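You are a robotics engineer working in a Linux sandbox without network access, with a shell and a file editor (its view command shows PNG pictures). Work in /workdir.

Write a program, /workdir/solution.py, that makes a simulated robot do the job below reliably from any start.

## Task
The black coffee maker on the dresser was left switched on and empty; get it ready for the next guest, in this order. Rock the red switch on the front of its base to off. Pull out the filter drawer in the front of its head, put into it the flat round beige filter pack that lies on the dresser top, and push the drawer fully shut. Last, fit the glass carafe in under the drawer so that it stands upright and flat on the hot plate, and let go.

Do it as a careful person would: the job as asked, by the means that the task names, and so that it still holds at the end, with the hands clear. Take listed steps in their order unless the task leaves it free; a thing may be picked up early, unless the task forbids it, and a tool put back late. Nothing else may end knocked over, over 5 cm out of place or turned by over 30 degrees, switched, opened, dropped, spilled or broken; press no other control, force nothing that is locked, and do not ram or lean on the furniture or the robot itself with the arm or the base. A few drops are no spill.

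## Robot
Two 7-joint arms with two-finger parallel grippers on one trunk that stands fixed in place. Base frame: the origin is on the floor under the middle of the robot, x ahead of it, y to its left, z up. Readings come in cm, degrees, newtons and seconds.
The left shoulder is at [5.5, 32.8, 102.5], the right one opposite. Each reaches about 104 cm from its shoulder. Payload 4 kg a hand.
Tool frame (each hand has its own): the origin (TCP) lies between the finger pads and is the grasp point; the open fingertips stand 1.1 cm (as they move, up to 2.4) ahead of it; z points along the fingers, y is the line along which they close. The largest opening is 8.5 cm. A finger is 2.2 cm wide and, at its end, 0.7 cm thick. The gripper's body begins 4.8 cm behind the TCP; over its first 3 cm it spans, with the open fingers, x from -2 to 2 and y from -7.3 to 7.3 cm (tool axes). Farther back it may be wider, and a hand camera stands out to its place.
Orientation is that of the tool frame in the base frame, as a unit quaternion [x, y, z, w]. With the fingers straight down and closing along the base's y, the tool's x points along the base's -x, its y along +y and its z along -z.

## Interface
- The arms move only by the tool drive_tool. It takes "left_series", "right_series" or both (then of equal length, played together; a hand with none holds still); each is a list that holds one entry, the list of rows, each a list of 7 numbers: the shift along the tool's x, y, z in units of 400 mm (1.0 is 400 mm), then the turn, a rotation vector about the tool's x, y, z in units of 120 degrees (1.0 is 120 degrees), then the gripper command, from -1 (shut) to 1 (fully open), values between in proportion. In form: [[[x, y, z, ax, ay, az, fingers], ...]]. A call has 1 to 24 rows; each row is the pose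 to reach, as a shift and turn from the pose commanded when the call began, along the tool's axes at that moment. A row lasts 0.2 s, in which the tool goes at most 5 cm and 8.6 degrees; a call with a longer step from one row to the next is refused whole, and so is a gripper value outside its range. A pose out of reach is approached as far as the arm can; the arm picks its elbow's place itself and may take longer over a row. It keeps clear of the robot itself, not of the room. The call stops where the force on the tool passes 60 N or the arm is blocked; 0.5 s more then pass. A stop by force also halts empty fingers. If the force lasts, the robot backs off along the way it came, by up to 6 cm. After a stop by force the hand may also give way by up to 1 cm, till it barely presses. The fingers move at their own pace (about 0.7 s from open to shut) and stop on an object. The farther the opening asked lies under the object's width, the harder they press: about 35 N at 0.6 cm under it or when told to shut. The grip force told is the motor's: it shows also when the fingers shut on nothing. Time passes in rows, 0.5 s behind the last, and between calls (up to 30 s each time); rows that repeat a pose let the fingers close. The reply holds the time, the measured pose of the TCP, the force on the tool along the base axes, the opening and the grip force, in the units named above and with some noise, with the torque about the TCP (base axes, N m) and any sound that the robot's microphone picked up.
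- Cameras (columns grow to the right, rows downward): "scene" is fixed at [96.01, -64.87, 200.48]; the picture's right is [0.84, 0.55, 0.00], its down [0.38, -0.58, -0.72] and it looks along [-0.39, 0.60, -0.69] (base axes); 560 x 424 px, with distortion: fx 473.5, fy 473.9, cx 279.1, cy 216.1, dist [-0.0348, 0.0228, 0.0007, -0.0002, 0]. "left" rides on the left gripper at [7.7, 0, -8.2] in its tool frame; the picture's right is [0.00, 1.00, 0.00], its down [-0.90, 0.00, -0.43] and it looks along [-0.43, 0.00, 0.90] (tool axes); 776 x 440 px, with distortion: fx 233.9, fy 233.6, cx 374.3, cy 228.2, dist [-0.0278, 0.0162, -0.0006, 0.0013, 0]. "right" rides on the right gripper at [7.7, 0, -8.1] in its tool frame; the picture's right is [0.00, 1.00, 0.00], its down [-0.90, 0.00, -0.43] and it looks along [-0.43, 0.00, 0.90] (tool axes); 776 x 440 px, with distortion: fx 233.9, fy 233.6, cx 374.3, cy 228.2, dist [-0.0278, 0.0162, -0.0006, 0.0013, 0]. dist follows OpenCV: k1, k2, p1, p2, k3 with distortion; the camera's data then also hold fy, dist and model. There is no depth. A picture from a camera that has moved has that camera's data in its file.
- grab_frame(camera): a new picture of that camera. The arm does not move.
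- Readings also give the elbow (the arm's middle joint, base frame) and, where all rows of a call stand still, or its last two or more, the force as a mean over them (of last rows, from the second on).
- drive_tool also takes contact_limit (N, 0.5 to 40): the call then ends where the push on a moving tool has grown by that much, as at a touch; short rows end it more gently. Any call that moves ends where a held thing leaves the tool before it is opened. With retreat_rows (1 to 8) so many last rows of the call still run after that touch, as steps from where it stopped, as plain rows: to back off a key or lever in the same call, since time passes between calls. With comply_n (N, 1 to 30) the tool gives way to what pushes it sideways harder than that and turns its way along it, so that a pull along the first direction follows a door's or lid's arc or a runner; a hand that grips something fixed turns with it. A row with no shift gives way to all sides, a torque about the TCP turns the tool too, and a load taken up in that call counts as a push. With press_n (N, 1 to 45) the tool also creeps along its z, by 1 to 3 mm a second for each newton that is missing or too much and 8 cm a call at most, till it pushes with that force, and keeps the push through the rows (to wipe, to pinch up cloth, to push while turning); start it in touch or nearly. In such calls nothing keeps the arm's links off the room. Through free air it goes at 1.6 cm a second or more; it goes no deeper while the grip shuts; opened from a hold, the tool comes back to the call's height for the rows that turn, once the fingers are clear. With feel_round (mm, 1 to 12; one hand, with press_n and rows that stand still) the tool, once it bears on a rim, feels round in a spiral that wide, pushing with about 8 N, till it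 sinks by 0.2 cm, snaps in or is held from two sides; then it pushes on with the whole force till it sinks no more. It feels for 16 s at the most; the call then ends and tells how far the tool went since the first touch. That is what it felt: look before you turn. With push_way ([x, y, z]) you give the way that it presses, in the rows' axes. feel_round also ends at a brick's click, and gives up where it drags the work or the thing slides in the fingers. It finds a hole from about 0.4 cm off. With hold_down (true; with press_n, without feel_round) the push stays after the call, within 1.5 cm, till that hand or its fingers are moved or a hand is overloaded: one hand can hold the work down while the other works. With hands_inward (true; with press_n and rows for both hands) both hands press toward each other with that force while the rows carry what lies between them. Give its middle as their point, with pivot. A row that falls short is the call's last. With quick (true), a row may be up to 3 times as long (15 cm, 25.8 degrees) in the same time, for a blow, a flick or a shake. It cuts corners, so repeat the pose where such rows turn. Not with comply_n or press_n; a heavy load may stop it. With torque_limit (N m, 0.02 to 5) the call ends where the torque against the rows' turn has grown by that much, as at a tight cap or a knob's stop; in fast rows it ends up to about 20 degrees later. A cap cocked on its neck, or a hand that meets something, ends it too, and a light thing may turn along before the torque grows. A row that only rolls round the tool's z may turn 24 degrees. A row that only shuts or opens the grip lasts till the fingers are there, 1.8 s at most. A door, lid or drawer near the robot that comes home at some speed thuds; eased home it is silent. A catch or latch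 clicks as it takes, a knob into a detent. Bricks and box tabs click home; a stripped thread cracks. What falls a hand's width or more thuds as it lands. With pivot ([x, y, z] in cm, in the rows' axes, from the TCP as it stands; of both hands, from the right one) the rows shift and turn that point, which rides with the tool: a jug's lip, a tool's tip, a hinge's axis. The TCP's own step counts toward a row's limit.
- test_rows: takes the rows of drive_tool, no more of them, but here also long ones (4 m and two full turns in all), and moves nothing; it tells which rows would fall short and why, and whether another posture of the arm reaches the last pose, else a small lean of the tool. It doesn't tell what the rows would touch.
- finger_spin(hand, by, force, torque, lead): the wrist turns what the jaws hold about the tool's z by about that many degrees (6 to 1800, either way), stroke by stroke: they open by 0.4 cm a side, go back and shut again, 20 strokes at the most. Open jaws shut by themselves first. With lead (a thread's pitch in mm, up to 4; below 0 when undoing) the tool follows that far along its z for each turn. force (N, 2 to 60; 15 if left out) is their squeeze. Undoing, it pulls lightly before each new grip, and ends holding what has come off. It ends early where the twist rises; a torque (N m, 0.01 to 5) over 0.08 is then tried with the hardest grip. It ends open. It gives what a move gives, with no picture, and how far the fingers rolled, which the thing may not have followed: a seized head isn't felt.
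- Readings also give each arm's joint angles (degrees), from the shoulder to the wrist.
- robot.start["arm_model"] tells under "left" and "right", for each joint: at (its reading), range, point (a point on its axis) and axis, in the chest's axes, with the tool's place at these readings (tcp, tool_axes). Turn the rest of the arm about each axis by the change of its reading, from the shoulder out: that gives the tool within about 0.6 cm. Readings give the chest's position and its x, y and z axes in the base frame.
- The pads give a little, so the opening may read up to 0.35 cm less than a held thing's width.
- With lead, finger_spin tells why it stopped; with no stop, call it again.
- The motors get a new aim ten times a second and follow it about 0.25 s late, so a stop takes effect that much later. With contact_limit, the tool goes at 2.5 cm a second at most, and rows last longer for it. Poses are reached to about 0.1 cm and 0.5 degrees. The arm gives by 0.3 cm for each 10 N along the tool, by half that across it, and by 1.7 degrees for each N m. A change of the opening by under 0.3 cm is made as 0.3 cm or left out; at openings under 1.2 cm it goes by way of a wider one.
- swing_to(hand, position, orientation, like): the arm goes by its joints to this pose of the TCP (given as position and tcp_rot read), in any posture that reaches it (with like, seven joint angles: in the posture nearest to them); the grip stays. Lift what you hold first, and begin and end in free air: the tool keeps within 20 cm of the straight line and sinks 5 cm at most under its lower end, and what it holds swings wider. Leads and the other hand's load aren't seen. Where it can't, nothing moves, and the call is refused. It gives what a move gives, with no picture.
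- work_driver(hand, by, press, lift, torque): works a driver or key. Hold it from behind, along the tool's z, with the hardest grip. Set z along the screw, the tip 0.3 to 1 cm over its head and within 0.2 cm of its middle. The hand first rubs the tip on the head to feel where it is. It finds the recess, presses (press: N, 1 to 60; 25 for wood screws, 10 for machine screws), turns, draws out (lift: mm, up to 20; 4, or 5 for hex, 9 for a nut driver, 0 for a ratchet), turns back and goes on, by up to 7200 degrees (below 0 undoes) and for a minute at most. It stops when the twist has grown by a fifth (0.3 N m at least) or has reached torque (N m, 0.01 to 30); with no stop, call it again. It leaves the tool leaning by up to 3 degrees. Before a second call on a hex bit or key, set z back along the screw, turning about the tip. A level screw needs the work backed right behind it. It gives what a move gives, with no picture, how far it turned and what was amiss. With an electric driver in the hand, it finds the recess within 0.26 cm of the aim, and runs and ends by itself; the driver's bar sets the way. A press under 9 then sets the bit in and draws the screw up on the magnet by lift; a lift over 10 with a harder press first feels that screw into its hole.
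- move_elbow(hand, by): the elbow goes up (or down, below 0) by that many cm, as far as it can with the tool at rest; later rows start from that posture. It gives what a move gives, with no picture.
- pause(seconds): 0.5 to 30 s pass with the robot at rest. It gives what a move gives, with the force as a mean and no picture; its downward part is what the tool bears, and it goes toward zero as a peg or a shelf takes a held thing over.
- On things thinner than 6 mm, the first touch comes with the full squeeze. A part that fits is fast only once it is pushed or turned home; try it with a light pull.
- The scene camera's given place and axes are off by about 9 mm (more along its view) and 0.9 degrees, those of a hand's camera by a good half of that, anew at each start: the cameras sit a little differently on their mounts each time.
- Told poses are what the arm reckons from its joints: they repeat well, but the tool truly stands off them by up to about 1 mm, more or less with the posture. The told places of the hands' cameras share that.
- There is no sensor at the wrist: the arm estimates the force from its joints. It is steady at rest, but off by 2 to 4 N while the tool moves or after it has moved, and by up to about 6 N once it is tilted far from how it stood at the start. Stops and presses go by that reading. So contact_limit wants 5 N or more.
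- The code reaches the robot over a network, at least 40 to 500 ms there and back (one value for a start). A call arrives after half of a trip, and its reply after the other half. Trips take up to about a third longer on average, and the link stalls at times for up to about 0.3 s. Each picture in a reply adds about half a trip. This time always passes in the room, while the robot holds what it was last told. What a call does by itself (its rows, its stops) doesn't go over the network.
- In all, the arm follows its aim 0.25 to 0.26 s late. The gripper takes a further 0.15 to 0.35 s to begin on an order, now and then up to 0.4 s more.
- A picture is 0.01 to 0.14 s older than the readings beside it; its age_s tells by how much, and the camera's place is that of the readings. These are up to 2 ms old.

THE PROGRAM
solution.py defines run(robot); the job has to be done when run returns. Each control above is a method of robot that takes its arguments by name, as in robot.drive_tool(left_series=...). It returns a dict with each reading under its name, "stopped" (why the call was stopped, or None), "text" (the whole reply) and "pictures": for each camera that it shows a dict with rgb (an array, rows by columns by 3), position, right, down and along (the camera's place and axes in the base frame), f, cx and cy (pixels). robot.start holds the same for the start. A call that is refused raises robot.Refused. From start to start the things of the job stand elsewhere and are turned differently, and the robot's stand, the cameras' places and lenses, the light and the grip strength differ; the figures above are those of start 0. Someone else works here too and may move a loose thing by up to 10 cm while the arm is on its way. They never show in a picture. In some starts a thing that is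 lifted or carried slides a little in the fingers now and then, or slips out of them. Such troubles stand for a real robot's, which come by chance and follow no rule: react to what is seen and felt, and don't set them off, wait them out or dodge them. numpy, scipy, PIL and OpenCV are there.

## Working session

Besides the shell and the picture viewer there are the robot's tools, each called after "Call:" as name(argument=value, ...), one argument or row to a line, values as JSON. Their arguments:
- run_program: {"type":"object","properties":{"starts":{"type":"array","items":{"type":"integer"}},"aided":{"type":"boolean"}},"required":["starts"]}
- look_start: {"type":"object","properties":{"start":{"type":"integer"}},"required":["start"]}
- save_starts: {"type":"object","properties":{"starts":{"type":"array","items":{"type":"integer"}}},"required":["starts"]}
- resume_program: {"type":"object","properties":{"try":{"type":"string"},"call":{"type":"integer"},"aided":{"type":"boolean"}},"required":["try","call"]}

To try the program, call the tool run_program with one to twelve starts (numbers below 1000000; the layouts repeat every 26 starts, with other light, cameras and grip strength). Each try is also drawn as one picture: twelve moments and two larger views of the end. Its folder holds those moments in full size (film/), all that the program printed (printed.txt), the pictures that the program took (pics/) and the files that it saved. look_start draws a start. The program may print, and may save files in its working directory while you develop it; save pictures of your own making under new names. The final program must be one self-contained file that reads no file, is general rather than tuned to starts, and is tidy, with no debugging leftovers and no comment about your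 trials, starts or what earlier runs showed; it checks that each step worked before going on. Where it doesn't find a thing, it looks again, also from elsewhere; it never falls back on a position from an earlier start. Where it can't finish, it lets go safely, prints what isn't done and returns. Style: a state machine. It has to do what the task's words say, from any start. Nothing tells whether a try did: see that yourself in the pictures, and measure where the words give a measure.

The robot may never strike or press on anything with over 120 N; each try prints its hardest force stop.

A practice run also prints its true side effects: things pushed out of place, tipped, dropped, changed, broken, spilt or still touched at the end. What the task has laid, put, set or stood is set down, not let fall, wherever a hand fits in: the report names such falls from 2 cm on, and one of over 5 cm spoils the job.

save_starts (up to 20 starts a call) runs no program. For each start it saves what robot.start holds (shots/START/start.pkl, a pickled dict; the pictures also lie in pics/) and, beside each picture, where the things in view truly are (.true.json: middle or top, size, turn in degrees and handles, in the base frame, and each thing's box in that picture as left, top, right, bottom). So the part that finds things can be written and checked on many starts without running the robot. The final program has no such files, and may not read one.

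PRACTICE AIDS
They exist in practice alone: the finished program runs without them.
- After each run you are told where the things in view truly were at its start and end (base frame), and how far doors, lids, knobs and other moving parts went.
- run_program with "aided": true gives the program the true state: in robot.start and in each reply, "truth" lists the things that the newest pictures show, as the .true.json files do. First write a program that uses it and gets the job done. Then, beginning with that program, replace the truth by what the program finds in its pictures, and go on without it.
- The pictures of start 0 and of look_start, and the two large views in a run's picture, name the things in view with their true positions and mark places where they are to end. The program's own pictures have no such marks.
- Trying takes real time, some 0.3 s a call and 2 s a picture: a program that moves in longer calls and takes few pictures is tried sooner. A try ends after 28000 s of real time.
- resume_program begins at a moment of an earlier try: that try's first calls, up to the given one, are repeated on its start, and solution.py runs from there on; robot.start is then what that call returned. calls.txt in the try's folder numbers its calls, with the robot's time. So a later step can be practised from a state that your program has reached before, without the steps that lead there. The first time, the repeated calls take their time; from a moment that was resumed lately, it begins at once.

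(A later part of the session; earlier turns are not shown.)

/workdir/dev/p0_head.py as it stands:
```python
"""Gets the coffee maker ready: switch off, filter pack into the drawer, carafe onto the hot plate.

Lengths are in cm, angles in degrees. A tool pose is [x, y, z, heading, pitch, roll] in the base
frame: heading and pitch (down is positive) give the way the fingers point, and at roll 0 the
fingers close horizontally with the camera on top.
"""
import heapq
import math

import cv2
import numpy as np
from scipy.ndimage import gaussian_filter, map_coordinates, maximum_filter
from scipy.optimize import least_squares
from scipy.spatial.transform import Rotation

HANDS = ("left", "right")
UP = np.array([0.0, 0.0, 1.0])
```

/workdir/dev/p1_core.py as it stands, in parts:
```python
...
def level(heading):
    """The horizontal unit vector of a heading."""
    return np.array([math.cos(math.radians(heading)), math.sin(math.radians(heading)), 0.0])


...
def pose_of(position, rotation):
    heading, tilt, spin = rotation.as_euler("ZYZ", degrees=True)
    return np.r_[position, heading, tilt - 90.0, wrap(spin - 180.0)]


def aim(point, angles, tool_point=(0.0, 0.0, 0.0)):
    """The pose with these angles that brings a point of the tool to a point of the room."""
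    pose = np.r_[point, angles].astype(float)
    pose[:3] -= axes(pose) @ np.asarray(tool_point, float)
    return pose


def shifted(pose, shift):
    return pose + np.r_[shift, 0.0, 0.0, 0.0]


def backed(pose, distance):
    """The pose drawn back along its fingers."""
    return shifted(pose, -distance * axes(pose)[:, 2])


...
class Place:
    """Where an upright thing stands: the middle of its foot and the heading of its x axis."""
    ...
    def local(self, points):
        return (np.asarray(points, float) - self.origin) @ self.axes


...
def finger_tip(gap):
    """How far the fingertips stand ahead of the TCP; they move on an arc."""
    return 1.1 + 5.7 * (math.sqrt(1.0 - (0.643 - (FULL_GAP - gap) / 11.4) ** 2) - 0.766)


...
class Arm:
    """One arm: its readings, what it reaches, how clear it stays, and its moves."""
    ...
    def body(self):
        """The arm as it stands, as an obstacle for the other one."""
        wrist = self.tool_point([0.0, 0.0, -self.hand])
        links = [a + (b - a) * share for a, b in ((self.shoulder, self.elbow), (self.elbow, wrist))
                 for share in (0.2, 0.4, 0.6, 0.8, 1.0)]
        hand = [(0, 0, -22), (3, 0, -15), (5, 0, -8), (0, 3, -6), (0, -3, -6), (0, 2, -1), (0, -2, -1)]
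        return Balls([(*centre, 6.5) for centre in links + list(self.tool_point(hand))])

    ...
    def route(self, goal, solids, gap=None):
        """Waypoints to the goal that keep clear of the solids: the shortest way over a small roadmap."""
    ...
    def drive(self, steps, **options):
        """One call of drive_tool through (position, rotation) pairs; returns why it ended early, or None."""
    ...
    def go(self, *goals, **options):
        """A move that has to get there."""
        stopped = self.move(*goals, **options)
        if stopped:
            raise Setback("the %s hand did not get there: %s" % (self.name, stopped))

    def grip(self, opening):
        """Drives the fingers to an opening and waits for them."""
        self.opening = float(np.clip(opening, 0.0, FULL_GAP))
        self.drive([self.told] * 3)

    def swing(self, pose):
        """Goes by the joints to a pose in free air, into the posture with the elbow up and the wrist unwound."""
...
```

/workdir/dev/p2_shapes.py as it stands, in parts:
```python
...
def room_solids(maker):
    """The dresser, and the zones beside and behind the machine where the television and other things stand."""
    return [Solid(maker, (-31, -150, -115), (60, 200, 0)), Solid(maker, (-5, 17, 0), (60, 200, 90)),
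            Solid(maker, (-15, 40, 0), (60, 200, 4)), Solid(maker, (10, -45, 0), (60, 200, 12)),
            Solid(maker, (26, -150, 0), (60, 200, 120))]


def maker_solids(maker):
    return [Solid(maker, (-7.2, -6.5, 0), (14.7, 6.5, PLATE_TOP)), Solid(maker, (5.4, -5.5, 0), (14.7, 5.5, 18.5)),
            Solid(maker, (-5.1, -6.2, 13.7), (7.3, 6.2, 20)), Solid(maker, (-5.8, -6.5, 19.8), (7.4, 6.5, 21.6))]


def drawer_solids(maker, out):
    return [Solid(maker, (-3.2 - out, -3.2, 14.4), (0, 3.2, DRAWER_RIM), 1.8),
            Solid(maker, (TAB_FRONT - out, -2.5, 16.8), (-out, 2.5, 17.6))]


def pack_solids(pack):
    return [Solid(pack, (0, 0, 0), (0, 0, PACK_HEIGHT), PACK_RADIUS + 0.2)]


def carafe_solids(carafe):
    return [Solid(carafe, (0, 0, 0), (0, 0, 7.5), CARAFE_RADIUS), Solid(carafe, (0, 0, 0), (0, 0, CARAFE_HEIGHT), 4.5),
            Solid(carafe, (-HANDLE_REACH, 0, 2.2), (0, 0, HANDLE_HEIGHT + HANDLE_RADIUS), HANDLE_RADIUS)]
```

```bash
cd /workdir && cat dev/p2_shapes.py dev/log.py dev/e4.py dev/cam.py dev/sheet.py dev/zoom.py; python tab.py
```

```text
# ---------------------------------------------------------------- the shapes of the things
# Coffee maker: origin on the dresser top under the hot plate's middle, x into the machine, y to its left.

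PLATE_TOP = 2.5
ROCKER = np.array([-7.15, -4.0, 1.35])      # the middle of the switch's face
LAMP = np.array([-6.4, 0.0, 1.1])
TAB_FRONT, TAB_HEIGHT, TAB_WIDTH = -7.8, 17.2, 5.0
DRAWER_TRAVEL, DRAWER_FLOOR, DRAWER_RIM = 10.0, 14.7, 19.5
PACK_RADIUS, PACK_HEIGHT = 3.6, 1.4
# Carafe: origin under its axis, x away from its handle.
CARAFE_RADIUS, CARAFE_HEIGHT, RIM_RADIUS = 5.05, 9.8, 4.1
HANDLE_REACH, HANDLE_HEIGHT, HANDLE_RADIUS = 8.6, 9.0, 0.6


def room_solids(maker):
    """The dresser, and the zones beside and behind the machine where the television and other things stand."""
    return [Solid(maker, (-31, -150, -115), (60, 200, 0)), Solid(maker, (-5, 17, 0), (60, 200, 90)),
            Solid(maker, (-15, 40, 0), (60, 200, 4)), Solid(maker, (10, -45, 0), (60, 200, 12)),
            Solid(maker, (26, -150, 0), (60, 200, 120))]


def maker_solids(maker):
    return [Solid(maker, (-7.2, -6.5, 0), (14.7, 6.5, PLATE_TOP)), Solid(maker, (5.4, -5.5, 0), (14.7, 5.5, 18.5)),
            Solid(maker, (-5.1, -6.2, 13.7), (7.3, 6.2, 20)), Solid(maker, (-5.8, -6.5, 19.8), (7.4, 6.5, 21.6))]


def drawer_solids(maker, out):
    return [Solid(maker, (-3.2 - out, -3.2, 14.4), (0, 3.2, DRAWER_RIM), 1.8),
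            Solid(maker, (TAB_FRONT - out, -2.5, 16.8), (-out, 2.5, 17.6))]


def pack_solids(pack):
    return [Solid(pack, (0, 0, 0), (0, 0, PACK_HEIGHT), PACK_RADIUS + 0.2)]


def carafe_solids(carafe):
    return [Solid(carafe, (0, 0, 0), (0, 0, 7.5), CARAFE_RADIUS), Solid(carafe, (0, 0, 0), (0, 0, CARAFE_HEIGHT), 4.5),
            Solid(carafe, (-HANDLE_REACH, 0, 2.2), (0, 0, HANDLE_HEIGHT + HANDLE_RADIUS), HANDLE_RADIUS)]


import pickle
_read = Arm.read
def _logread(self, reply):
    _read(self, reply)
    import inspect
    who = [f.function for f in inspect.stack()[1:6] if f.function not in ('drive', 'move', 'go', '_logread')][:2]
    extra = ' | '.join(l[:110] for l in reply['text'].split('\n') if not l.startswith(('left_', 'right_', 't:', 'chest')) and 'allow a turn' not in l and 'stops so far' not in l)
    print('%s %5.1f %-22s %s F%s g%.2f q%s %s' % (self.name[0], reply['t'], '<'.join(who), np.round(pose_of(self.position, self.rotation), 2).tolist(), self.force.tolist(), self.gap, self.joints.round().astype(int).tolist(), extra))
Arm.read = _logread
_n = [0]
def snap(robot, cam, tag='', **extra):
    rep = robot.grab_frame(camera=cam); pic = rep['pictures'][cam]
    pickle.dump({'pic': pic, 'rep': {k: v for k, v in rep.items() if k != 'pictures'}, 'cam': cam, **extra}, open(f'snap_{_n[0]:02d}_{tag}.pkl', 'wb')); _n[0] += 1
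    return rep
KNOWN = {}
def truth(robot, cam='scene', tag=''):
    rep = snap(robot, cam, tag) if cam else robot.start
    KNOWN.update({t['name']: t for t in rep.get('truth', [])})
    d = KNOWN; h = d['coffee maker hot plate']; c = d['coffee carafe']; p = d['regular coffee filter pack']
    maker = Place(np.array(h['top']) - [0, 0, 2.5], h['yaw'] + 90)
    car = Place(np.array(c['centre']) - [0, 0, 4.9] + 2.08 * level(c['yaw']), c['yaw'])
    pack = Place(np.array(p['centre']) - [0, 0, .7])
    print('TRUTH', tag, 'maker', maker.origin, maker.yaw, d.get('coffee maker', {}).get('tilt'), 'sw', d['coffee maker switch']['now'], 'dr', d['coffee maker filter drawer']['now'], 'pack', maker.local(pack.origin).round(2), p['tilt'], 'car', maker.local(car.origin).round(2), car.yaw, c['tilt'])
    return maker, pack, car
def run(robot):
    A = {h: Arm(robot, h) for h in HANDS}
    M, P, C = truth(robot, None)
    for a in A.values():
        a.drive([(a.position + np.array([-6, 0, 11]) * k / 4, a.rotation) for k in range(1, 5)])
        a.swing(np.array([42, 30 * a.side, 146, -15 * a.side, 25, 0.]))
    a = A['left']; o = A['right']
    def world(out=0, pack=True): return room_solids(M) + maker_solids(M) + drawer_solids(M, out) + (pack_solids(P) if pack else []) + carafe_solids(C) + [o.body()]
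    def travel(goal, w): a.go(*a.route(goal, w))
    a.grip(0)
    ang = (M.yaw - 10, 30, 0)
    tip = lambda p: aim(M.at(p), ang, (-1.1, 0, 2.4))
    travel(tip([-11, -4, 5]), world())
    a.go(tip([-6.65, -4, 3]))
    truth(robot, 'left', 'over')
    print('expect', tip([-6.65, -4, 2.03])[:3])
    for k in range(8):
        a.go(tip([-6.65 - .08 * k, -4, 2.1 - .1 * k]), step=.3)
        truth(robot, 'left', 'stroke')
        if KNOWN['coffee maker switch']['now'] < -11: break
    a.go(tip([-8, -4, 2]), tip([-11, -4, 5]))
    M, P, C = truth(robot, 'left', 'off')
    a.grip(7)
    tab = lambda x: aim(M.at([x, 0, 17.3]), (M.yaw, 15, 0), (0, 0, finger_tip(5)))
    travel(tab(-11), world())
    a.go(tab(-5.9), step=1.5)
    a.grip(0)
    a.go(tab(-6.9), step=.2)
    truth(robot, 'left', 'pull1')
    a.go(tab(-15.9), step=.8)
    a.grip(7)
    a.go(tab(-21))
    M, P, C = truth(robot, 'left', 'pulled')
    a.grip(8.5)
    low = lambda p, ang: aim(p, ang, (-1.1, 0, finger_tip(7.2)))
    ang = (M.yaw - 20, 30, 0)
    g = low(P.origin + [0, 0, .2], ang)
    print('clear', a.way_clearance([backed(g, 6), g], world(10, False), fingers=False))
    travel(backed(g, 6), world(10))
    M, P, C = truth(robot, 'left', 'pack')
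    g = low(P.origin + [0, 0, .2], ang)
    a.go(backed(g, 6))
    a.go(g, step=1)
    a.grip(6.6)
    truth(robot, 'left', 'packgrip')
    a.load = np.array([[-.4, 0, 1.2, 3.6]])
    a.go(shifted(g, [0, 0, 1.5]))
    ang = (M.yaw, 40, 0)
    travel(low(M.at([-12, 0, 24.5]), (M.yaw, 25, 0)), world(10, False))
    truth(robot, 'left', 'above')
    a.go(low(M.at([-10, 0, 20]), ang))
    for k in range(12):
        s = a.move(low(M.at([-10, 0, 14.7 + 4.8 - .3 * k]), ang), step=.3, contact_limit=6)
        print('h', 4.8 - .3 * k)
        M1, _, _ = truth(robot, 'left', 'down')
        if s or M1.origin[2] > 115.15: break
    a.grip(7.6)
    truth(robot, 'left', 'rel')
    a.go(backed(a.pose, 6))
    truth(robot, 'left', 'out')
import numpy as np, cv2, pickle, glob, itertools
from scipy.spatial.transform import Rotation as Rot
from scipy.optimize import least_squares
class Cam:
    def __init__(s,pic,fix=None):
        s.rgb=pic['rgb']; s.p0=np.array(pic['position'],float)
        s.R0=Rot.from_matrix(np.column_stack([pic['right'],pic['down'],pic['along']])).as_matrix()
        s.K=np.array([[pic['f'],0,pic['cx']],[0,pic.get('fy',pic['f']),pic['cy']],[0,0,1.]]); s.d=np.array(pic.get('dist',np.zeros(5)),float)
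        s.set(np.zeros(6) if fix is None else fix)
    def set(s,f):
        s.p=s.p0+s.R0@f[:3]; s.R=s.R0@Rot.from_rotvec(f[3:]).as_matrix()
    def proj(s,P):
        Q=(np.atleast_2d(P)-s.p)@s.R; x,y=Q[:,0]/Q[:,2],Q[:,1]/Q[:,2]; r=x*x+y*y; k1,k2,p1,p2,k3=s.d
        g=1+r*(k1+r*(k2+r*k3))
        return np.column_stack([(x*g+2*p1*x*y+p2*(r+2*x*x))*s.K[0,0]+s.K[0,2],(y*g+p1*(r+2*y*y)+2*p2*x*y)*s.K[1,1]+s.K[1,2]])
    def norm(s,uv):
        n=cv2.undistortPointsIter(np.array(uv,float).reshape(-1,1,2),s.K,s.d,None,None,(3,30,1e-9)).reshape(-1,2)
        n=np.column_stack([n,np.ones(len(n))]); return n/np.linalg.norm(n,axis=1)[:,None]
    def ray(s,uv): return s.norm(uv)@s.R.T
    def onz(s,uv,z):
        d=s.ray(uv); return s.p+d*((z-s.p[2])/d[:,2])[:,None]
    def onplane(s,uv,ax,v):
        d=s.ray(uv); return s.p+d*((v-s.p[ax])/d[:,ax])[:,None]
def tri(obs):
    A=np.zeros((3,3));b=np.zeros(3)
    for c,uv in obs:
        d=c.ray(uv)[0];M=np.eye(3)-np.outer(d,d);A+=M;b+=M@c.p
    P=np.linalg.solve(A,b)
    return P,[round(float(np.linalg.norm(c.proj(P)[0]-uv)),1) for c,uv in obs]
def load(run): return [Cam(pickle.load(open(f,'rb'))['pic']) for f in sorted(glob.glob(f'{run}/snap_*.pkl'))]
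def calib(cams,verbose=True):
    sift=cv2.SIFT_create(contrastThreshold=0.015)
    F=[]
    for c in cams:
        g=cv2.cvtColor(c.rgb,cv2.COLOR_RGB2GRAY); g=(255*(g/255.)**.6).astype(np.uint8)
        k,d=sift.detectAndCompute(g,None); F.append((np.array([x.pt for x in k]),d))
    M=[]
    for i,j in itertools.combinations(range(len(cams)),2):
        m=cv2.BFMatcher().knnMatch(F[i][1],F[j][1],k=2)
        m=[a for a,b in m if a.distance<.75*b.distance]
        if not m: continue
        a=F[i][0][[x.queryIdx for x in m]];b=F[j][0][[x.trainIdx for x in m]]
        keep=np.linalg.norm(a-b,axis=1)>4
        if keep.sum(): M.append((i,j,cams[i].norm(a[keep]),cams[j].norm(b[keep])))
    def res(f,M):
        for c in cams:c.set(f)
        out=[]
        for i,j,a,b in M:
            t=cams[j].p-cams[i].p;a=a@cams[i].R.T;b=b@cams[j].R.T
            na=np.cross(t,a);nb=np.cross(t,b)
            out.append(234*np.sum(na*b,1)/np.sqrt(np.sum(na*na,1)+np.sum(nb*nb,1)))
        return out
    f=np.zeros(6)
    for th in (8,3,1.2):
        M2=[(i,j,a[np.abs(r)<th],b[np.abs(r)<th]) for (i,j,a,b),r in zip(M,res(f,M))]
        r=least_squares(lambda f:np.r_[np.concatenate(res(f,M2)),f[:3]/.5*.4,f[3:]/.01*.4],f,loss='cauchy',f_scale=th/3,x_scale=[1,1,1,.02,.02,.02]);f=r.x
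        if verbose:print(len(r.fun),np.median(np.abs(r.fun)).round(2),f[:3].round(2),np.degrees(f[3:]).round(2),(np.sqrt(np.diag(np.linalg.inv(r.jac.T@r.jac)))*.4*[1,1,1,57,57,57]).round(2))
    for c in cams:c.set(f)
    return f
import sys,glob,pickle
from PIL import Image,ImageDraw
def sheet(files,out,cols=2,crop=None,scale=1):
    ims=[]
    for f in files:
        im=Image.fromarray(pickle.load(open(f,'rb'))['pic']['rgb']) if f.endswith('pkl') else Image.open(f).convert('RGB')
        if crop: im=im.crop(crop)
        if scale!=1: im=im.resize((int(im.width*scale),int(im.height*scale)),Image.LANCZOS)
        ImageDraw.Draw(im).text((4,4),f[-34:],fill=(0,255,0)); ims.append(im)
    w=max(i.width for i in ims);h=max(i.height for i in ims)
    W=Image.new('RGB',(w*cols,h*((len(ims)+cols-1)//cols)))
    for j,im in enumerate(ims): W.paste(im,(w*(j%cols),h*(j//cols)))
    W.save(out)
if __name__=='__main__':
    import argparse
    a=argparse.ArgumentParser();a.add_argument('f',nargs='+');a.add_argument('-o',default='pics/v.png');a.add_argument('-c',type=int,default=2);a.add_argument('-s',type=float,default=1);a.add_argument('--crop',default=None)
    a=a.parse_args();sheet(a.f,a.o,a.c,a.crop and tuple(map(int,a.crop.split(','))),a.s)
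import sys,pickle,numpy as np,cv2
def zoom(rgb,box,s,gam=.6,step=10):
    x0,y0,x1,y1=box
    im=(255*(rgb[y0:y1,x0:x1]/255.)**gam).astype(np.uint8)
    im=cv2.resize(im,None,fx=s,fy=s,interpolation=cv2.INTER_CUBIC)
    for x in range(-(-x0//step)*step,x1,step):
        u=int((x-x0+.5)*s); cv2.line(im,(u,0),(u,6),(0,255,0))
        if x%(2*step)==0: cv2.putText(im,str(x),(u-12,18),0,.38,(0,255,0))
    for y in range(-(-y0//step)*step,y1,step):
        v=int((y-y0+.5)*s); cv2.line(im,(0,v),(6,v),(0,255,0))
        if y%(2*step)==0: cv2.putText(im,str(y),(8,v+4),0,.38,(0,255,0))
    return im
def tile(ims,cols,out='pics/v.png'):
    h=max(i.shape[0] for i in ims);w=max(i.shape[1] for i in ims)
    W=np.zeros((h*(-(-len(ims)//cols)),w*cols,3),np.uint8)
    for j,i in enumerate(ims): W[h*(j//cols):h*(j//cols)+i.shape[0],w*(j%cols):w*(j%cols)+i.shape[1]]=i
    cv2.imwrite(out,W[...,::-1])
0 plate ([82.8, 1.5, 117.5], -90.0) sw ([[75.7, -2.5, 116.4]], 12.0) dr ([[76.0, 1.5, 132.2]], [-1.0, 0.0, 0.0], [0.0, 10.0]) pack ([69.1, 7.7, 115.7], [7.5, 7.1, 1.4], -153.0) car ([79.6, -25.9, 119.9], [14.3, 10.1, 9.8], 51.0) ['top dresser drawer'] 6
     [ 96.01 -64.87 200.48] [-0.3927  0.6029 -0.6945] 473.5 [37.36, 33.56, 112.95] [0.01, -0.0, 102.48] 233.9 (440, 776, 3) (424, 560, 3)
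1 plate ([82.8, 1.5, 117.5], -90.0) sw ([[75.7, -2.5, 116.4]], 12.0) dr ([[76.0, 1.5, 132.2]], [-1.0, 0.0, 0.0], [0.0, 10.0]) pack ([65.5, 10.5, 115.7], [7.5, 7.1, 1.4], 135.0) car ([74.7, -25.4, 119.9], [14.3, 10.1, 9.8], 1.0) ['top dresser drawer'] 6
     [  86.14 -106.21  209.1 ] [-0.2174  0.787  -0.5773] 546.7 [37.36, 33.52, 112.93] [0.01, 0.0, 102.5] 233.9 (440, 776, 3) (424, 560, 3)
2 plate ([77.8, 6.5, 117.5], -90.0) sw ([[70.7, 2.5, 116.4]], 12.0) dr ([[71.0, 6.5, 132.2]], [-1.0, 0.0, 0.0], [0.0, 10.0]) pack ([60.2, 14.0, 115.7], [7.5, 7.1, 1.4], -115.0) car ([78.0, -17.0, 119.9], [14.3, 10.1, 9.8], -31.0) ['top dresser drawer', 'television channel down key'] 7
     [ 10.9  -57.98 192.99] [ 0.4854  0.5765 -0.6574] 351.2 [37.34, 33.44, 112.94] [-0.0, -0.02, 102.46] 233.9 (440, 776, 3) (424, 560, 3)
3 plate ([72.8, 1.5, 117.5], -90.0) sw ([[65.7, -2.5, 116.4]], 12.0) dr ([[66.0, 1.5, 132.2]], [-1.0, 0.0, 0.0], [0.0, 10.0]) pack ([54.2, 11.3, 115.7], [7.5, 7.1, 1.4], -132.0) car ([77.4, -14.8, 119.9], [14.3, 10.1, 9.8], -83.0) ['top dresser drawer', 'television power key', 'television channel down key', 'television volume up key', 'television volume down key'] 10
     [ 45.68 -78.92 183.98] [ 0.1074  0.8748 -0.4724] 533.5 [37.34, 33.52, 112.93] [0.01, -0.01, 102.47] 233.9 (440, 776, 3) (424, 560, 3)
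4 plate ([72.8, 6.5, 117.5], -90.0) sw ([[65.7, 2.5, 116.4]], 12.0) dr ([[66.0, 6.5, 132.2]], [-1.0, 0.0, 0.0], [0.0, 10.0]) pack ([55.8, 14.5, 115.7], [7.5, 7.1, 1.4], 149.0) car ([70.7, -27.6, 119.9], [14.3, 10.1, 9.8], 78.0) ['top dresser drawer', 'television channel up key', 'television channel down key', 'television volume up key', 'television volume down key'] 10
     [ 75.4  -63.04 202.57] [-0.2364  0.6233 -0.7454] 425.0 [37.34, 33.49, 112.95] [-0.0, 0.02, 102.47] 233.9 (440, 776, 3) (424, 560, 3)
5 plate ([82.8, 11.5, 117.5], -90.0) sw ([[75.7, 7.5, 116.4]], 12.0) dr ([[76.0, 11.5, 132.2]], [-1.0, 0.0, 0.0], [0.0, 10.0]) pack ([65.2, 15.7, 115.7], [7.5, 7.1, 1.4], 104.0) car ([62.7, -8.7, 119.9], [14.3, 10.1, 9.8], -123.0) [] 5
     [ 56.18 -91.   231.09] [ 0.0298  0.6681 -0.7434] 546.7 [37.33, 33.49, 112.9] [-0.0, -0.0, 102.48] 233.9 (440, 776, 3) (424, 560, 3)
6 plate ([82.8, 1.5, 117.5], -90.0) sw ([[75.7, -2.5, 116.4]], 12.0) dr ([[76.0, 1.5, 132.2]], [-1.0, 0.0, 0.0], [0.0, 10.0]) pack ([67.1, 6.8, 115.7], [7.5, 7.1, 1.4], 72.0) car ([63.8, -10.5, 119.9], [14.3, 10.1, 9.8], 109.0) ['top dresser drawer'] 6
     [ 12.68 -49.51 202.29] [ 0.5225  0.5649 -0.6386] 546.7 [37.37, 33.58, 112.96] [-0.01, -0.01, 102.47] 233.9 (440, 776, 3) (424, 560, 3)
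7 plate ([77.8, 6.5, 117.5], -90.0) sw ([[70.7, 2.5, 116.4]], 12.0) dr ([[71.0, 6.5, 132.2]], [-1.0, 0.0, 0.0], [0.0, 10.0]) pack ([59.4, 17.0, 115.7], [7.5, 7.1, 1.4], 16.0) car ([63.2, -16.3, 119.9], [14.3, 10.1, 9.8], -105.0) ['top dresser drawer', 'television power key', 'television channel up key', 'television channel down key'] 9
     [ 90.21 -55.29 206.24] [-0.3914  0.5653 -0.7261] 546.7 [37.35, 33.53, 112.96] [0.01, -0.01, 102.48] 233.9 (440, 776, 3) (424, 560, 3)
8 plate ([77.8, 1.5, 117.5], -90.0) sw ([[70.7, -2.5, 116.4]], 12.0) dr ([[71.0, 1.5, 132.2]], [-1.0, 0.0, 0.0], [0.0, 10.0]) pack ([64.1, 5.5, 115.7], [7.5, 7.1, 1.4], 6.0) car ([59.1, -15.7, 119.9], [14.3, 10.1, 9.8], -53.0) ['top dresser drawer'] 6
     [ 34.96  48.73 214.41] [ 0.2489 -0.573  -0.7809] 546.7 [37.33, 33.55, 112.93] [-0.01, -0.02, 102.48] 233.9 (440, 776, 3) (424, 560, 3)
9 plate ([72.8, 11.5, 117.5], -90.0) sw ([[65.7, 7.5, 116.4]], 12.0) dr ([[66.0, 11.5, 132.2]], [-1.0, 0.0, 0.0], [0.0, 10.0]) pack ([59.4, 15.0, 115.7], [7.5, 7.1, 1.4], 111.0) car ([51.4, -1.3, 119.9], [14.3, 10.1, 9.8], 97.0) ['television power key', 'television channel up key', 'television channel down key', 'top dresser drawer', 'television volume up key', 'television volume down key'] 11
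     [ 60.29 -55.82 210.33] [-0.0915  0.6787 -0.7287] 546.7 [37.35, 33.54, 112.92] [-0.0, -0.0, 102.48] 233.9 (440, 776, 3) (424, 560, 3)
10 plate ([72.8, 1.5, 117.5], -90.0) sw ([[65.7, -2.5, 116.4]], 12.0) dr ([[66.0, 1.5, 132.2]], [-1.0, 0.0, 0.0], [0.0, 10.0]) pack ([59.2, 11.2, 115.7], [7.5, 7.1, 1.4], -173.0) car ([70.6, -21.1, 119.9], [14.3, 10.1, 9.8], 148.0) ['top dresser drawer', 'television power key', 'television channel up key', 'television channel down key', 'television volume up key', 'television volume down key'] 11
     [ 13.98 -67.65 184.11] [ 0.4581  0.7516 -0.4746] 515.7 [37.25, 33.61, 112.93] [-0.01, -0.01, 102.48] 233.9 (440, 776, 3) (424, 560, 3)
11 plate ([72.8, 11.5, 117.5], -90.0) sw ([[65.7, 7.5, 116.4]], 12.0) dr ([[66.0, 11.5, 132.2]], [-1.0, 0.0, 0.0], [0.0, 10.0]) pack ([55.6, 21.7, 115.7], [7.5, 7.1, 1.4], 112.0) car ([55.6, -12.4, 119.9], [14.3, 10.1, 9.8], 57.0) ['television power key', 'television channel up key', 'television channel down key', 'top dresser drawer', 'television volume up key', 'television volume down key'] 11
     [ 68.19 -49.98 213.45] [-0.1532  0.5224 -0.8388] 459.8 [37.34, 33.56, 112.95] [-0.01, 0.02, 102.48] 233.9 (440, 776, 3) (424, 560, 3)
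12 plate ([77.8, 11.5, 117.5], -90.0) sw ([[70.7, 7.5, 116.4]], 12.0) dr ([[71.0, 11.5, 132.2]], [-1.0, 0.0, 0.0], [0.0, 10.0]) pack ([59.7, 22.5, 115.7], [7.5, 7.1, 1.4], -56.0) car ([64.3, -17.7, 119.9], [14.3, 10.1, 9.8], 45.0) ['television channel up key', 'television channel down key', 'top dresser drawer'] 8
     [ 82.46 -68.78 196.14] [-0.2989  0.7107 -0.6368] 456.3 [37.35, 33.51, 112.95] [-0.01, -0.02, 102.5] 233.9 (440, 776, 3) (424, 560, 3)
13 plate ([77.8, 6.5, 117.5], -90.0) sw ([[70.7, 2.5, 116.4]], 12.0) dr ([[71.0, 6.5, 132.2]], [-1.0, 0.0, 0.0], [0.0, 10.0]) pack ([59.8, 13.7, 115.7], [7.5, 7.1, 1.4], 79.0) car ([58.7, -15.1, 119.9], [14.3, 10.1, 9.8], 40.0) ['top dresser drawer', 'television power key', 'television channel up key', 'television channel down key'] 9
     [ 80.42 -56.11 209.45] [-0.2692  0.5691 -0.7769] 522.5 [37.33, 33.56, 112.95] [0.02, -0.01, 102.48] 233.9 (440, 776, 3) (424, 560, 3)
14 plate ([77.8, 1.5, 117.5], -90.0) sw ([[70.7, -2.5, 116.4]], 12.0) dr ([[71.0, 1.5, 132.2]], [-1.0, 0.0, 0.0], [0.0, 10.0]) pack ([63.2, 4.7, 115.7], [7.5, 7.1, 1.4], 172.0) car ([61.0, -18.8, 119.9], [14.3, 10.1, 9.8], -27.0) ['top dresser drawer'] 6
     [ 72.07 -77.92 186.78] [-0.1863  0.801  -0.5689] 432.1 [37.4, 33.51, 112.96] [-0.01, -0.02, 102.47] 233.9 (440, 776, 3) (424, 560, 3)
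15 plate ([82.8, 6.5, 117.5], -90.0) sw ([[75.7, 2.5, 116.4]], 12.0) dr ([[76.0, 6.5, 132.2]], [-1.0, 0.0, 0.0], [0.0, 10.0]) pack ([67.2, 11.9, 115.7], [7.5, 7.1, 1.4], -60.0) car ([60.6, -16.2, 119.9], [14.3, 10.1, 9.8], -93.0) [] 5
     [ 27.27  55.2  207.3 ] [ 0.3905 -0.5928 -0.7044] 546.7 [37.37, 33.48, 112.99] [-0.01, -0.02, 102.5] 233.9 (440, 776, 3) (424, 560, 3)
16 plate ([72.8, 6.5, 117.5], -90.0) sw ([[65.7, 2.5, 116.4]], 12.0) dr ([[66.0, 6.5, 132.2]], [-1.0, 0.0, 0.0], [0.0, 10.0]) pack ([59.0, 15.7, 115.7], [7.5, 7.1, 1.4], 3.0) car ([56.6, -22.9, 119.9], [14.3, 10.1, 9.8], 37.0) ['top dresser drawer', 'television channel up key', 'television channel down key', 'television volume up key', 'television volume down key'] 10
     [ 64.06 -72.01 192.86] [-0.1213  0.7541 -0.6454] 404.2 [37.36, 33.55, 112.92] [-0.01, 0.0, 102.49] 233.9 (440, 776, 3) (424, 560, 3)
17 plate ([77.8, 11.5, 117.5], -90.0) sw ([[70.7, 7.5, 116.4]], 12.0) dr ([[71.0, 11.5, 132.2]], [-1.0, 0.0, 0.0], [0.0, 10.0]) pack ([63.2, 20.1, 115.7], [7.5, 7.1, 1.4], -101.0) car ([57.3, -11.0, 119.9], [14.3, 10.1, 9.8], 113.0) ['top dresser drawer'] 6
     [ 16.74  49.31 205.5 ] [ 0.4782 -0.5088 -0.7158] 546.7 [37.36, 33.52, 112.95] [0.0, 0.0, 102.48] 233.9 (440, 776, 3) (424, 560, 3)
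18 plate ([77.8, 11.5, 117.5], -90.0) sw ([[70.7, 7.5, 116.4]], 12.0) dr ([[71.0, 11.5, 132.2]], [-1.0, 0.0, 0.0], [0.0, 10.0]) pack ([60.4, 22.4, 115.7], [7.5, 7.1, 1.4], 92.0) car ([68.7, -23.2, 119.9], [14.3, 10.1, 9.8], 25.0) ['television power key', 'television channel up key', 'television channel down key', 'top dresser drawer'] 9
     [ 90.96 -57.79 203.74] [-0.3844  0.5892 -0.7107] 492.8 [37.33, 33.53, 112.93] [0.01, 0.02, 102.49] 233.9 (440, 776, 3) (424, 560, 3)
19 plate ([77.8, 1.5, 117.5], -90.0) sw ([[70.7, -2.5, 116.4]], 12.0) dr ([[71.0, 1.5, 132.2]], [-1.0, 0.0, 0.0], [0.0, 10.0]) pack ([63.2, 5.7, 115.7], [7.5, 7.1, 1.4], -103.0) car ([57.8, -12.9, 119.9], [14.3, 10.1, 9.8], -157.0) ['top dresser drawer', 'television power key', 'television channel up key'] 8
     [ 75.96 -63.83 203.8 ] [-0.2176  0.6362 -0.7402] 499.3 [37.33, 33.56, 112.93] [0.01, 0.02, 102.46] 233.9 (440, 776, 3) (424, 560, 3)
20 plate ([77.8, 6.5, 117.5], -90.0) sw ([[70.7, 2.5, 116.4]], 12.0) dr ([[71.0, 6.5, 132.2]], [-1.0, 0.0, 0.0], [0.0, 10.0]) pack ([63.8, 12.5, 115.7], [7.5, 7.1, 1.4], 133.0) car ([57.0, -15.4, 119.9], [14.3, 10.1, 9.8], -77.0) ['top dresser drawer', 'television power key', 'television channel up key', 'television channel down key'] 9
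     [ 40.53 -50.79 214.57] [ 0.1556  0.5612 -0.8129] 505.1 [37.34, 33.51, 112.92] [0.01, -0.02, 102.47] 233.9 (440, 776, 3) (424, 560, 3)
21 plate ([72.8, 6.5, 117.5], -90.0) sw ([[65.7, 2.5, 116.4]], 12.0) dr ([[66.0, 6.5, 132.2]], [-1.0, 0.0, 0.0], [0.0, 10.0]) pack ([60.6, 18.2, 115.7], [7.5, 7.1, 1.4], 79.0) car ([62.2, -24.7, 119.9], [14.3, 10.1, 9.8], -71.0) ['top dresser drawer', 'television channel up key', 'television channel down key', 'television volume up key', 'television volume down key'] 10
     [ 65.48 -70.4  194.69] [-0.135   0.7364 -0.6629] 410.0 [37.37, 33.56, 112.96] [0.0, -0.0, 102.47] 233.9 (440, 776, 3) (424, 560, 3)
22 plate ([63.1, -54.0, 117.5], -135.0) sw ([[55.3, -51.8, 116.4]], 12.0) dr ([[58.3, -49.1, 132.2]], [-0.71, 0.71, 0.0], [0.0, 10.0]) pack ([60.4, -36.2, 115.7], [7.5, 7.1, 1.4], -44.0) car ([33.2, -60.1, 119.9], [14.3, 10.1, 9.8], -33.0) [] 7
     [ 80.08  55.47 199.46] [-0.3369 -0.6673 -0.6642] 358.9 [37.39, 33.65, 112.86] [-0.01, 0.03, 102.48] 233.9 (440, 776, 3) (424, 560, 3)
23 plate ([77.8, 11.5, 117.5], -90.0) sw ([[70.7, 7.5, 116.4]], 12.0) dr ([[71.0, 11.5, 132.2]], [-1.0, 0.0, 0.0], [0.0, 10.0]) pack ([65.7, 21.1, 115.7], [7.5, 7.1, 1.4], -16.0) car ([60.4, -22.8, 119.9], [14.3, 10.1, 9.8], -127.0) ['television channel down key', 'top dresser drawer'] 7
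     [ 50.76 -77.81 188.36] [ 0.0478  0.8328 -0.5515] 432.8 [37.32, 33.54, 112.94] [-0.01, -0.01, 102.48] 233.9 (440, 776, 3) (424, 560, 3)
24 plate ([82.8, 6.5, 117.5], -90.0) sw ([[75.7, 2.5, 116.4]], 12.0) dr ([[76.0, 6.5, 132.2]], [-1.0, 0.0, 0.0], [0.0, 10.0]) pack ([68.3, 14.5, 115.7], [7.5, 7.1, 1.4], 51.0) car ([83.0, -22.4, 119.9], [14.3, 10.1, 9.8], -122.0) [] 5
     [ 17.52 -96.77 211.28] [ 0.377   0.7493 -0.5445] 546.7 [37.32, 33.53, 112.94] [0.0, 0.01, 102.47] 233.9 (440, 776, 3) (424, 560, 3)
25 plate ([82.8, 1.5, 117.5], -90.0) sw ([[75.7, -2.5, 116.4]], 12.0) dr ([[76.0, 1.5, 132.2]], [-1.0, 0.0, 0.0], [0.0, 10.0]) pack ([69.5, 11.4, 115.7], [7.5, 7.1, 1.4], 170.0) car ([81.0, -32.7, 119.9], [14.3, 10.1, 9.8], 94.0) ['top dresser drawer'] 6
     [ 72.49 -81.89 194.63] [-0.1369  0.7634 -0.6312] 431.6 [37.35, 33.54, 112.95] [0.01, 0.01, 102.49] 233.9 (440, 776, 3) (424, 560, 3)
```

```bash
cd /workdir && ls runs/009_start7 runs/005_start0 && python dev/sheet.py runs/009_start7/snap_00*.pkl runs/009_start7/snap_0[45]*.pkl runs/009_start7/snap_*above*.pkl -c 2 && echo ok
```

```text
runs/005_start0:
calls.txt
film
film.png
pics
printed.txt
snap_00_over.pkl
snap_01_front.pkl
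snap_02_drawer.pkl
snap_03_drawer_top.pkl
snap_04_switch.pkl
snap_05_side.pkl
snap_06_sideswitch.pkl
snap_07_carafe.pkl
snap_08_.pkl
solution.py

runs/009_start7:
calls.txt
film
film.png
pics
printed.txt
snap_00_over.pkl
snap_01_stroke.pkl
snap_02_stroke.pkl
snap_03_stroke.pkl
snap_04_stroke.pkl
snap_05_stroke.pkl
snap_06_off.pkl
snap_07_pull1.pkl
snap_08_pulled.pkl
snap_09_pack.pkl
snap_10_packgrip.pkl
snap_11_above.pkl
snap_12_down.pkl
snap_13_down.pkl
snap_14_down.pkl
snap_15_down.pkl
snap_16_down.pkl
snap_17_down.pkl
snap_18_down.pkl
snap_19_rel.pkl
snap_20_out.pkl
solution.py
ok
```

View /workdir/start0/pics/000_scene.png

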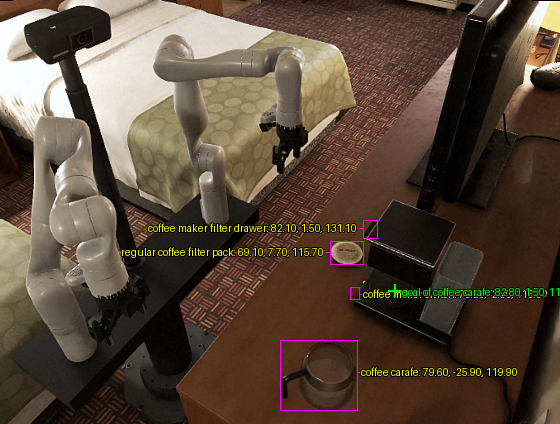

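```bash
cd /workdir && python dev/sheet.py runs/005_start0/snap_0[0127]*.pkl runs/009_start7/snap_08*.pkl runs/009_start7/snap_*above*.pkl -c 2 && echo ok
```

```text
ok
```

View /workdir/pics/v.png

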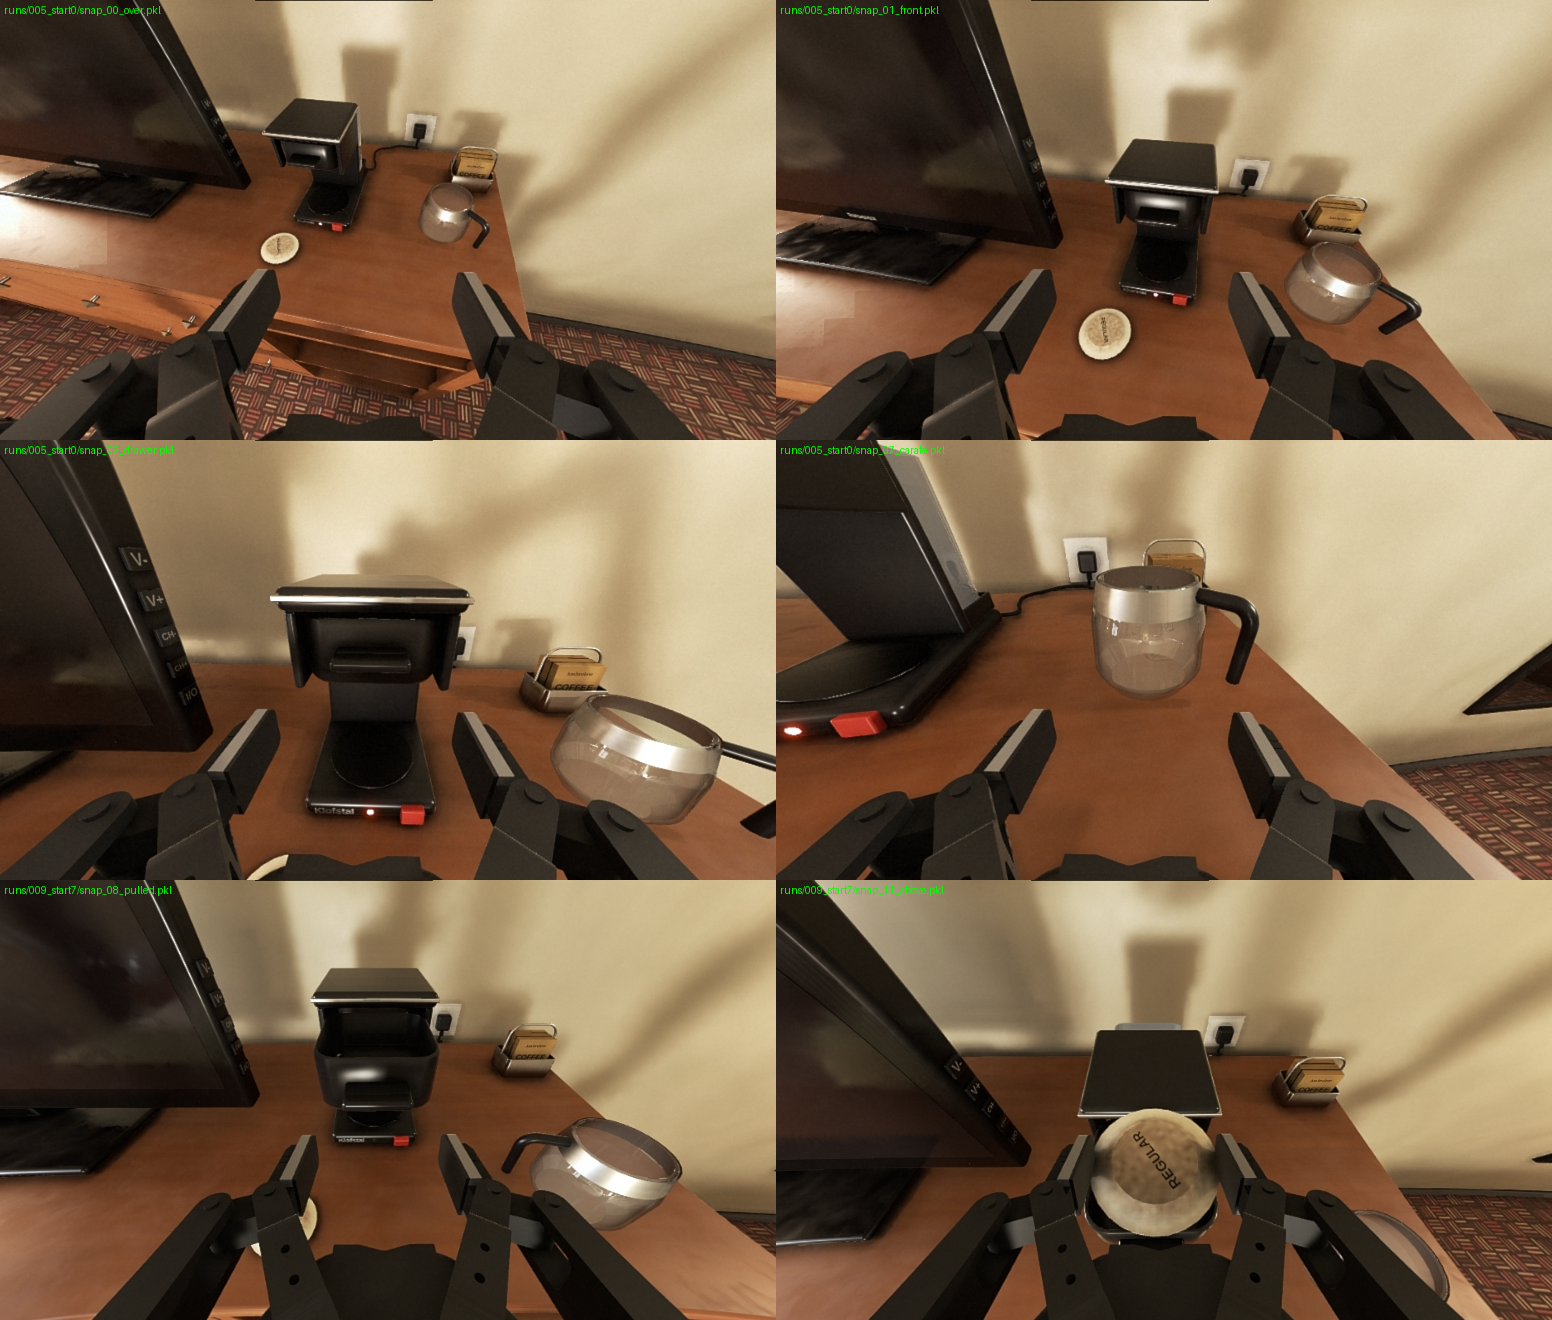

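```bash
cd /workdir && cat > dev/log.py <<'EOF'


import pickle, inspect
_LOG = open('log.txt', 'w', buffering=1)
def log(*a): print(*a, file=_LOG)
_read = Arm.read
def _logread(self, reply):
    _read(self, reply)
    who = [f.function for f in inspect.stack(0)[1:7] if f.function not in ('drive', 'move', 'go', '_logread')][:2]
    extra = ' | '.join(l[:130] for l in reply['text'].split('\n') if not l.startswith(('left_', 'right_', 't:', 'chest')) and 'allow a turn' not in l and 'stops so far' not in l)
    log('%s %5.1f %-22s %s F%s g%.2f q%s %s' % (self.name[0], reply['t'], '<'.join(who), np.round(pose_of(self.position, self.rotation), 2).tolist(), self.force.tolist(), self.gap, self.joints.round().astype(int).tolist(), extra))
Arm.read = _logread
_n = [0]
ARMS = {}
def snap(robot, cam, tag='', **extra):
    rep = robot.grab_frame(camera=cam); pic = rep['pictures'][cam]
    if cam in ARMS: extra.update(position=ARMS[cam].position, quat=ARMS[cam].rotation.as_quat(), gap=ARMS[cam].gap, opening=ARMS[cam].opening)
    pickle.dump({'pic': pic, 'rep': {k: v for k, v in rep.items() if k != 'pictures'}, 'cam': cam, **extra}, open(f'snap_{_n[0]:02d}_{tag}.pkl', 'wb')); _n[0] += 1
    return rep
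KNOWN = {}
def truth(robot, cam='scene', tag='', say=False):
    rep = snap(robot, cam, tag) if cam else robot.start
    KNOWN.update({t['name']: t for t in rep.get('truth', [])})
    d = KNOWN; h = d['coffee maker hot plate']; c = d['coffee carafe']; p = d['regular coffee filter pack']
    maker = Place(np.array(h['top']) - [0, 0, 2.5], h['yaw'] + 90)
    car = Place(np.array(c['centre']) - [0, 0, 4.9] + 2.08 * level(c['yaw']), c['yaw'])
    pack = Place(np.array(p['centre']) - [0, 0, .7])
    line = ('TRUTH', tag, 'maker', maker.origin, maker.yaw, d.get('coffee maker', {}).get('tilt'), 'sw', d['coffee maker switch']['now'], 'dr', d['coffee maker filter drawer']['now'], 'pack', maker.local(pack.origin).round(2), p['tilt'], 'car', maker.local(car.origin).round(2), car.yaw, c['tilt'])
    log(*line)
    if say: print(*line)
    return maker, pack, car
EOF
cat > dev/e5.py <<'EOF'
def run(robot):
    A = {h: Arm(robot, h) for h in HANDS}; ARMS.update(A)
    M, P, C = truth(robot, None)
    for a in A.values():
        a.drive([(a.position + np.array([-6, 0, 11]) * k / 4, a.rotation) for k in range(1, 5)])
        a.swing(np.array([42, 30 * a.side, 146, -15 * a.side, 25, 0.]))
    a = A['left']; o = A['right']
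    def world(out=0, pack=True): return room_solids(M) + maker_solids(M) + drawer_solids(M, out) + (pack_solids(P) if pack else []) + carafe_solids(C) + [o.body()]
    def travel(goal, w): a.go(*a.route(goal, w))
    for c, pitch in ((1.0, 30), (1.4, 30), (1.8, 30), (2.2, 30), (1.4, 45)):
        a.grip(8.3)
        gap = 2 * math.sqrt(3.55 ** 2 - c * c)
        ang = (M.yaw - 10, pitch, 0)
        def grasp(): return aim(P.origin + [0, 0, .2] - (c + 1.2 * math.tan(math.radians(pitch))) * level(ang[0]), ang, (-1.1, 0, finger_tip(gap)))
        travel(backed(grasp(), 7), world())
        M, P, C = truth(robot, 'left', 'pre')
        g = grasp()
        a.go(backed(g, 3)); a.go(g, step=1)
        a.grip(gap - .45)
        _, P1, _ = truth(robot, 'left', 'grip')
        a.go(shifted(g, [0, 0, 1.5]))
        _, P2, _ = truth(robot, 'left', 'lift')
        print('c', c, 'want', round(gap, 2), 'gap', a.gap, 'moved', (P1.origin - P.origin).round(2), 'lifted', (P2.origin - P.origin).round(2), 'tilt', KNOWN['regular coffee filter pack']['tilt'])
        a.go(shifted(g, [0, 3, 1.5]), shifted(g, [0, 0, 1.5]))
        _, P2, _ = truth(robot, 'left', 'lift')
        print('   later', a.gap, (P2.origin - P.origin).round(2), 'tilt', KNOWN['regular coffee filter pack']['tilt'])
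        a.go(g, step=1); a.grip(8.3); a.go(backed(g, 7))
        M, P, C = truth(robot, 'left', 'post')
EOF
cat dev/p0_head.py dev/p1_core.py dev/p2_shapes.py dev/log.py dev/e5.py > solution.py
```

```text
(no output)
```

Call:
run_program(
  starts=[7],
  aided=true,
)

```text
start 7: the program ran to its end; ended at 109 s after 79 calls; force stops 0; side effects: none; picture: runs/010_start7/film.png
truly, at the start (base frame, cm): coffee maker switch middle [71.2, 2.5, 116.3], turned to 12.0 degrees (shut -12.0, open 12.0); coffee maker filter drawer middle [77.1, 6.5, 131.1], slid to 0.0 (shut 0.0, open 10.0); regular coffee filter pack middle [59.4, 17.0, 115.7], turned 16.0 degrees; coffee carafe middle [63.2, -16.3, 119.9], turned -105.0 degrees; coffee maker hot plate top [77.8, 6.5, 117.5], turned -90.0 degrees; top dresser drawer middle [67.3, 51.3, 90.7], slid to 0.0 (shut 0.0, open 35.2); television power key middle [76.4, 24.6, 126.0], slid to -0.0 (shut 0.0, open 0.2); television channel up key middle [76.4, 24.6, 129.0], slid to -0.0 (shut 0.0, open 0.2); television channel down key middle [76.4, 24.6, 132.0], slid to -0.0 (shut 0.0, open 0.2)
truly, at the end (base frame, cm): coffee maker switch middle [71.2, 2.5, 116.3], turned to 12.0 degrees (shut -12.0, open 12.0); coffee maker filter drawer middle [77.1, 6.5, 131.1], slid to 0.0 (shut 0.0, open 10.0); regular coffee filter pack middle [60.1, 16.9, 115.7], turned 14.0 degrees; coffee carafe middle [63.2, -16.3, 119.9], turned -105.0 degrees; coffee maker hot plate top [77.8, 6.5, 117.5], turned -90.0 degrees; television power key middle [76.4, 24.6, 126.0], slid to -0.0 (shut 0.0, open 0.2); television channel up key middle [76.4, 24.6, 129.0], slid to -0.0 (shut 0.0, open 0.2); television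 channel down key middle [76.4, 24.6, 132.0], slid to -0.0 (shut 0.0, open 0.2); television volume up key middle [76.4, 24.6, 135.0], slid to -0.0 (shut 0.0, open 0.2); television volume down key middle [76.4, 24.6, 138.0], slid to -0.0 (shut 0.0, open 0.2); coffee maker middle [82.0, 6.5, 125.8], turned -90.0 degrees; coffee maker water tank middle [88.7, 6.5, 125.2], turned -90.0 degrees
truly, parts that move: coffee maker switch turns from -12 (shut) to 12 (open) degrees: 12 at the start, 12 to 12 on the way, 12 at the end; coffee maker filter drawer slides from 0 (shut) to 100 (open) mm: 0 at the start, 0 to 0 on the way, 0 at the end; top dresser drawer slides from 0 (shut) to 352 (open) mm: 0 at the start, 0 to 0 on the way, 0 at the end; television power key slides from 0 (shut) to 2 (open) mm: -0 at the start, -0 to -0 on the way, -0 at the end; television channel up key slides from 0 (shut) to 2 (open) mm: -0 at the start, -0 to -0 on the way, -0 at the end; television channel down key slides from 0 (shut) to 2 (open) mm: -0 at the start, -0 to -0 on the way, -0 at the end; television volume down key slides from 0 (shut) to 2 (open) mm: -0 at the start, -0 to -0 on the way, -0 at the end; television volume up key slides from 0 (shut) to 2 (open) mm: -0 at the start, -0 to -0 on the way, -0 at the end
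c 1.0 want 6.81 gap 6.4 moved [ 0.1 -0.2  0. ] lifted [0.2 0.  0. ] tilt 0
   later 6.4 [0.2 0.  0. ] tilt 0
c 1.4 want 6.52 gap 6.2 moved [0.1 0.1 0. ] lifted [0.1 0.1 1.5] tilt 0
   later 6.2 [0.1 0.1 1.5] tilt 0
c 1.8 want 6.12 gap 5.65 moved [0.1 0.  0. ] lifted [0.1 0.  0. ] tilt 0
   later 5.65 [0.1 0.  0. ] tilt 0
c 2.2 want 5.57 gap 5.15 moved [0. 0. 0.] lifted [0. 0. 0.] tilt 0
   later 5.15 [0. 0. 0.] tilt 0
c 1.4 want 6.52 gap 6.05 moved [0.1 0.  0. ] lifted [0.1 0.  0. ] tilt 0
   later 6.05 [0.1 0.  0. ] tilt 0
```

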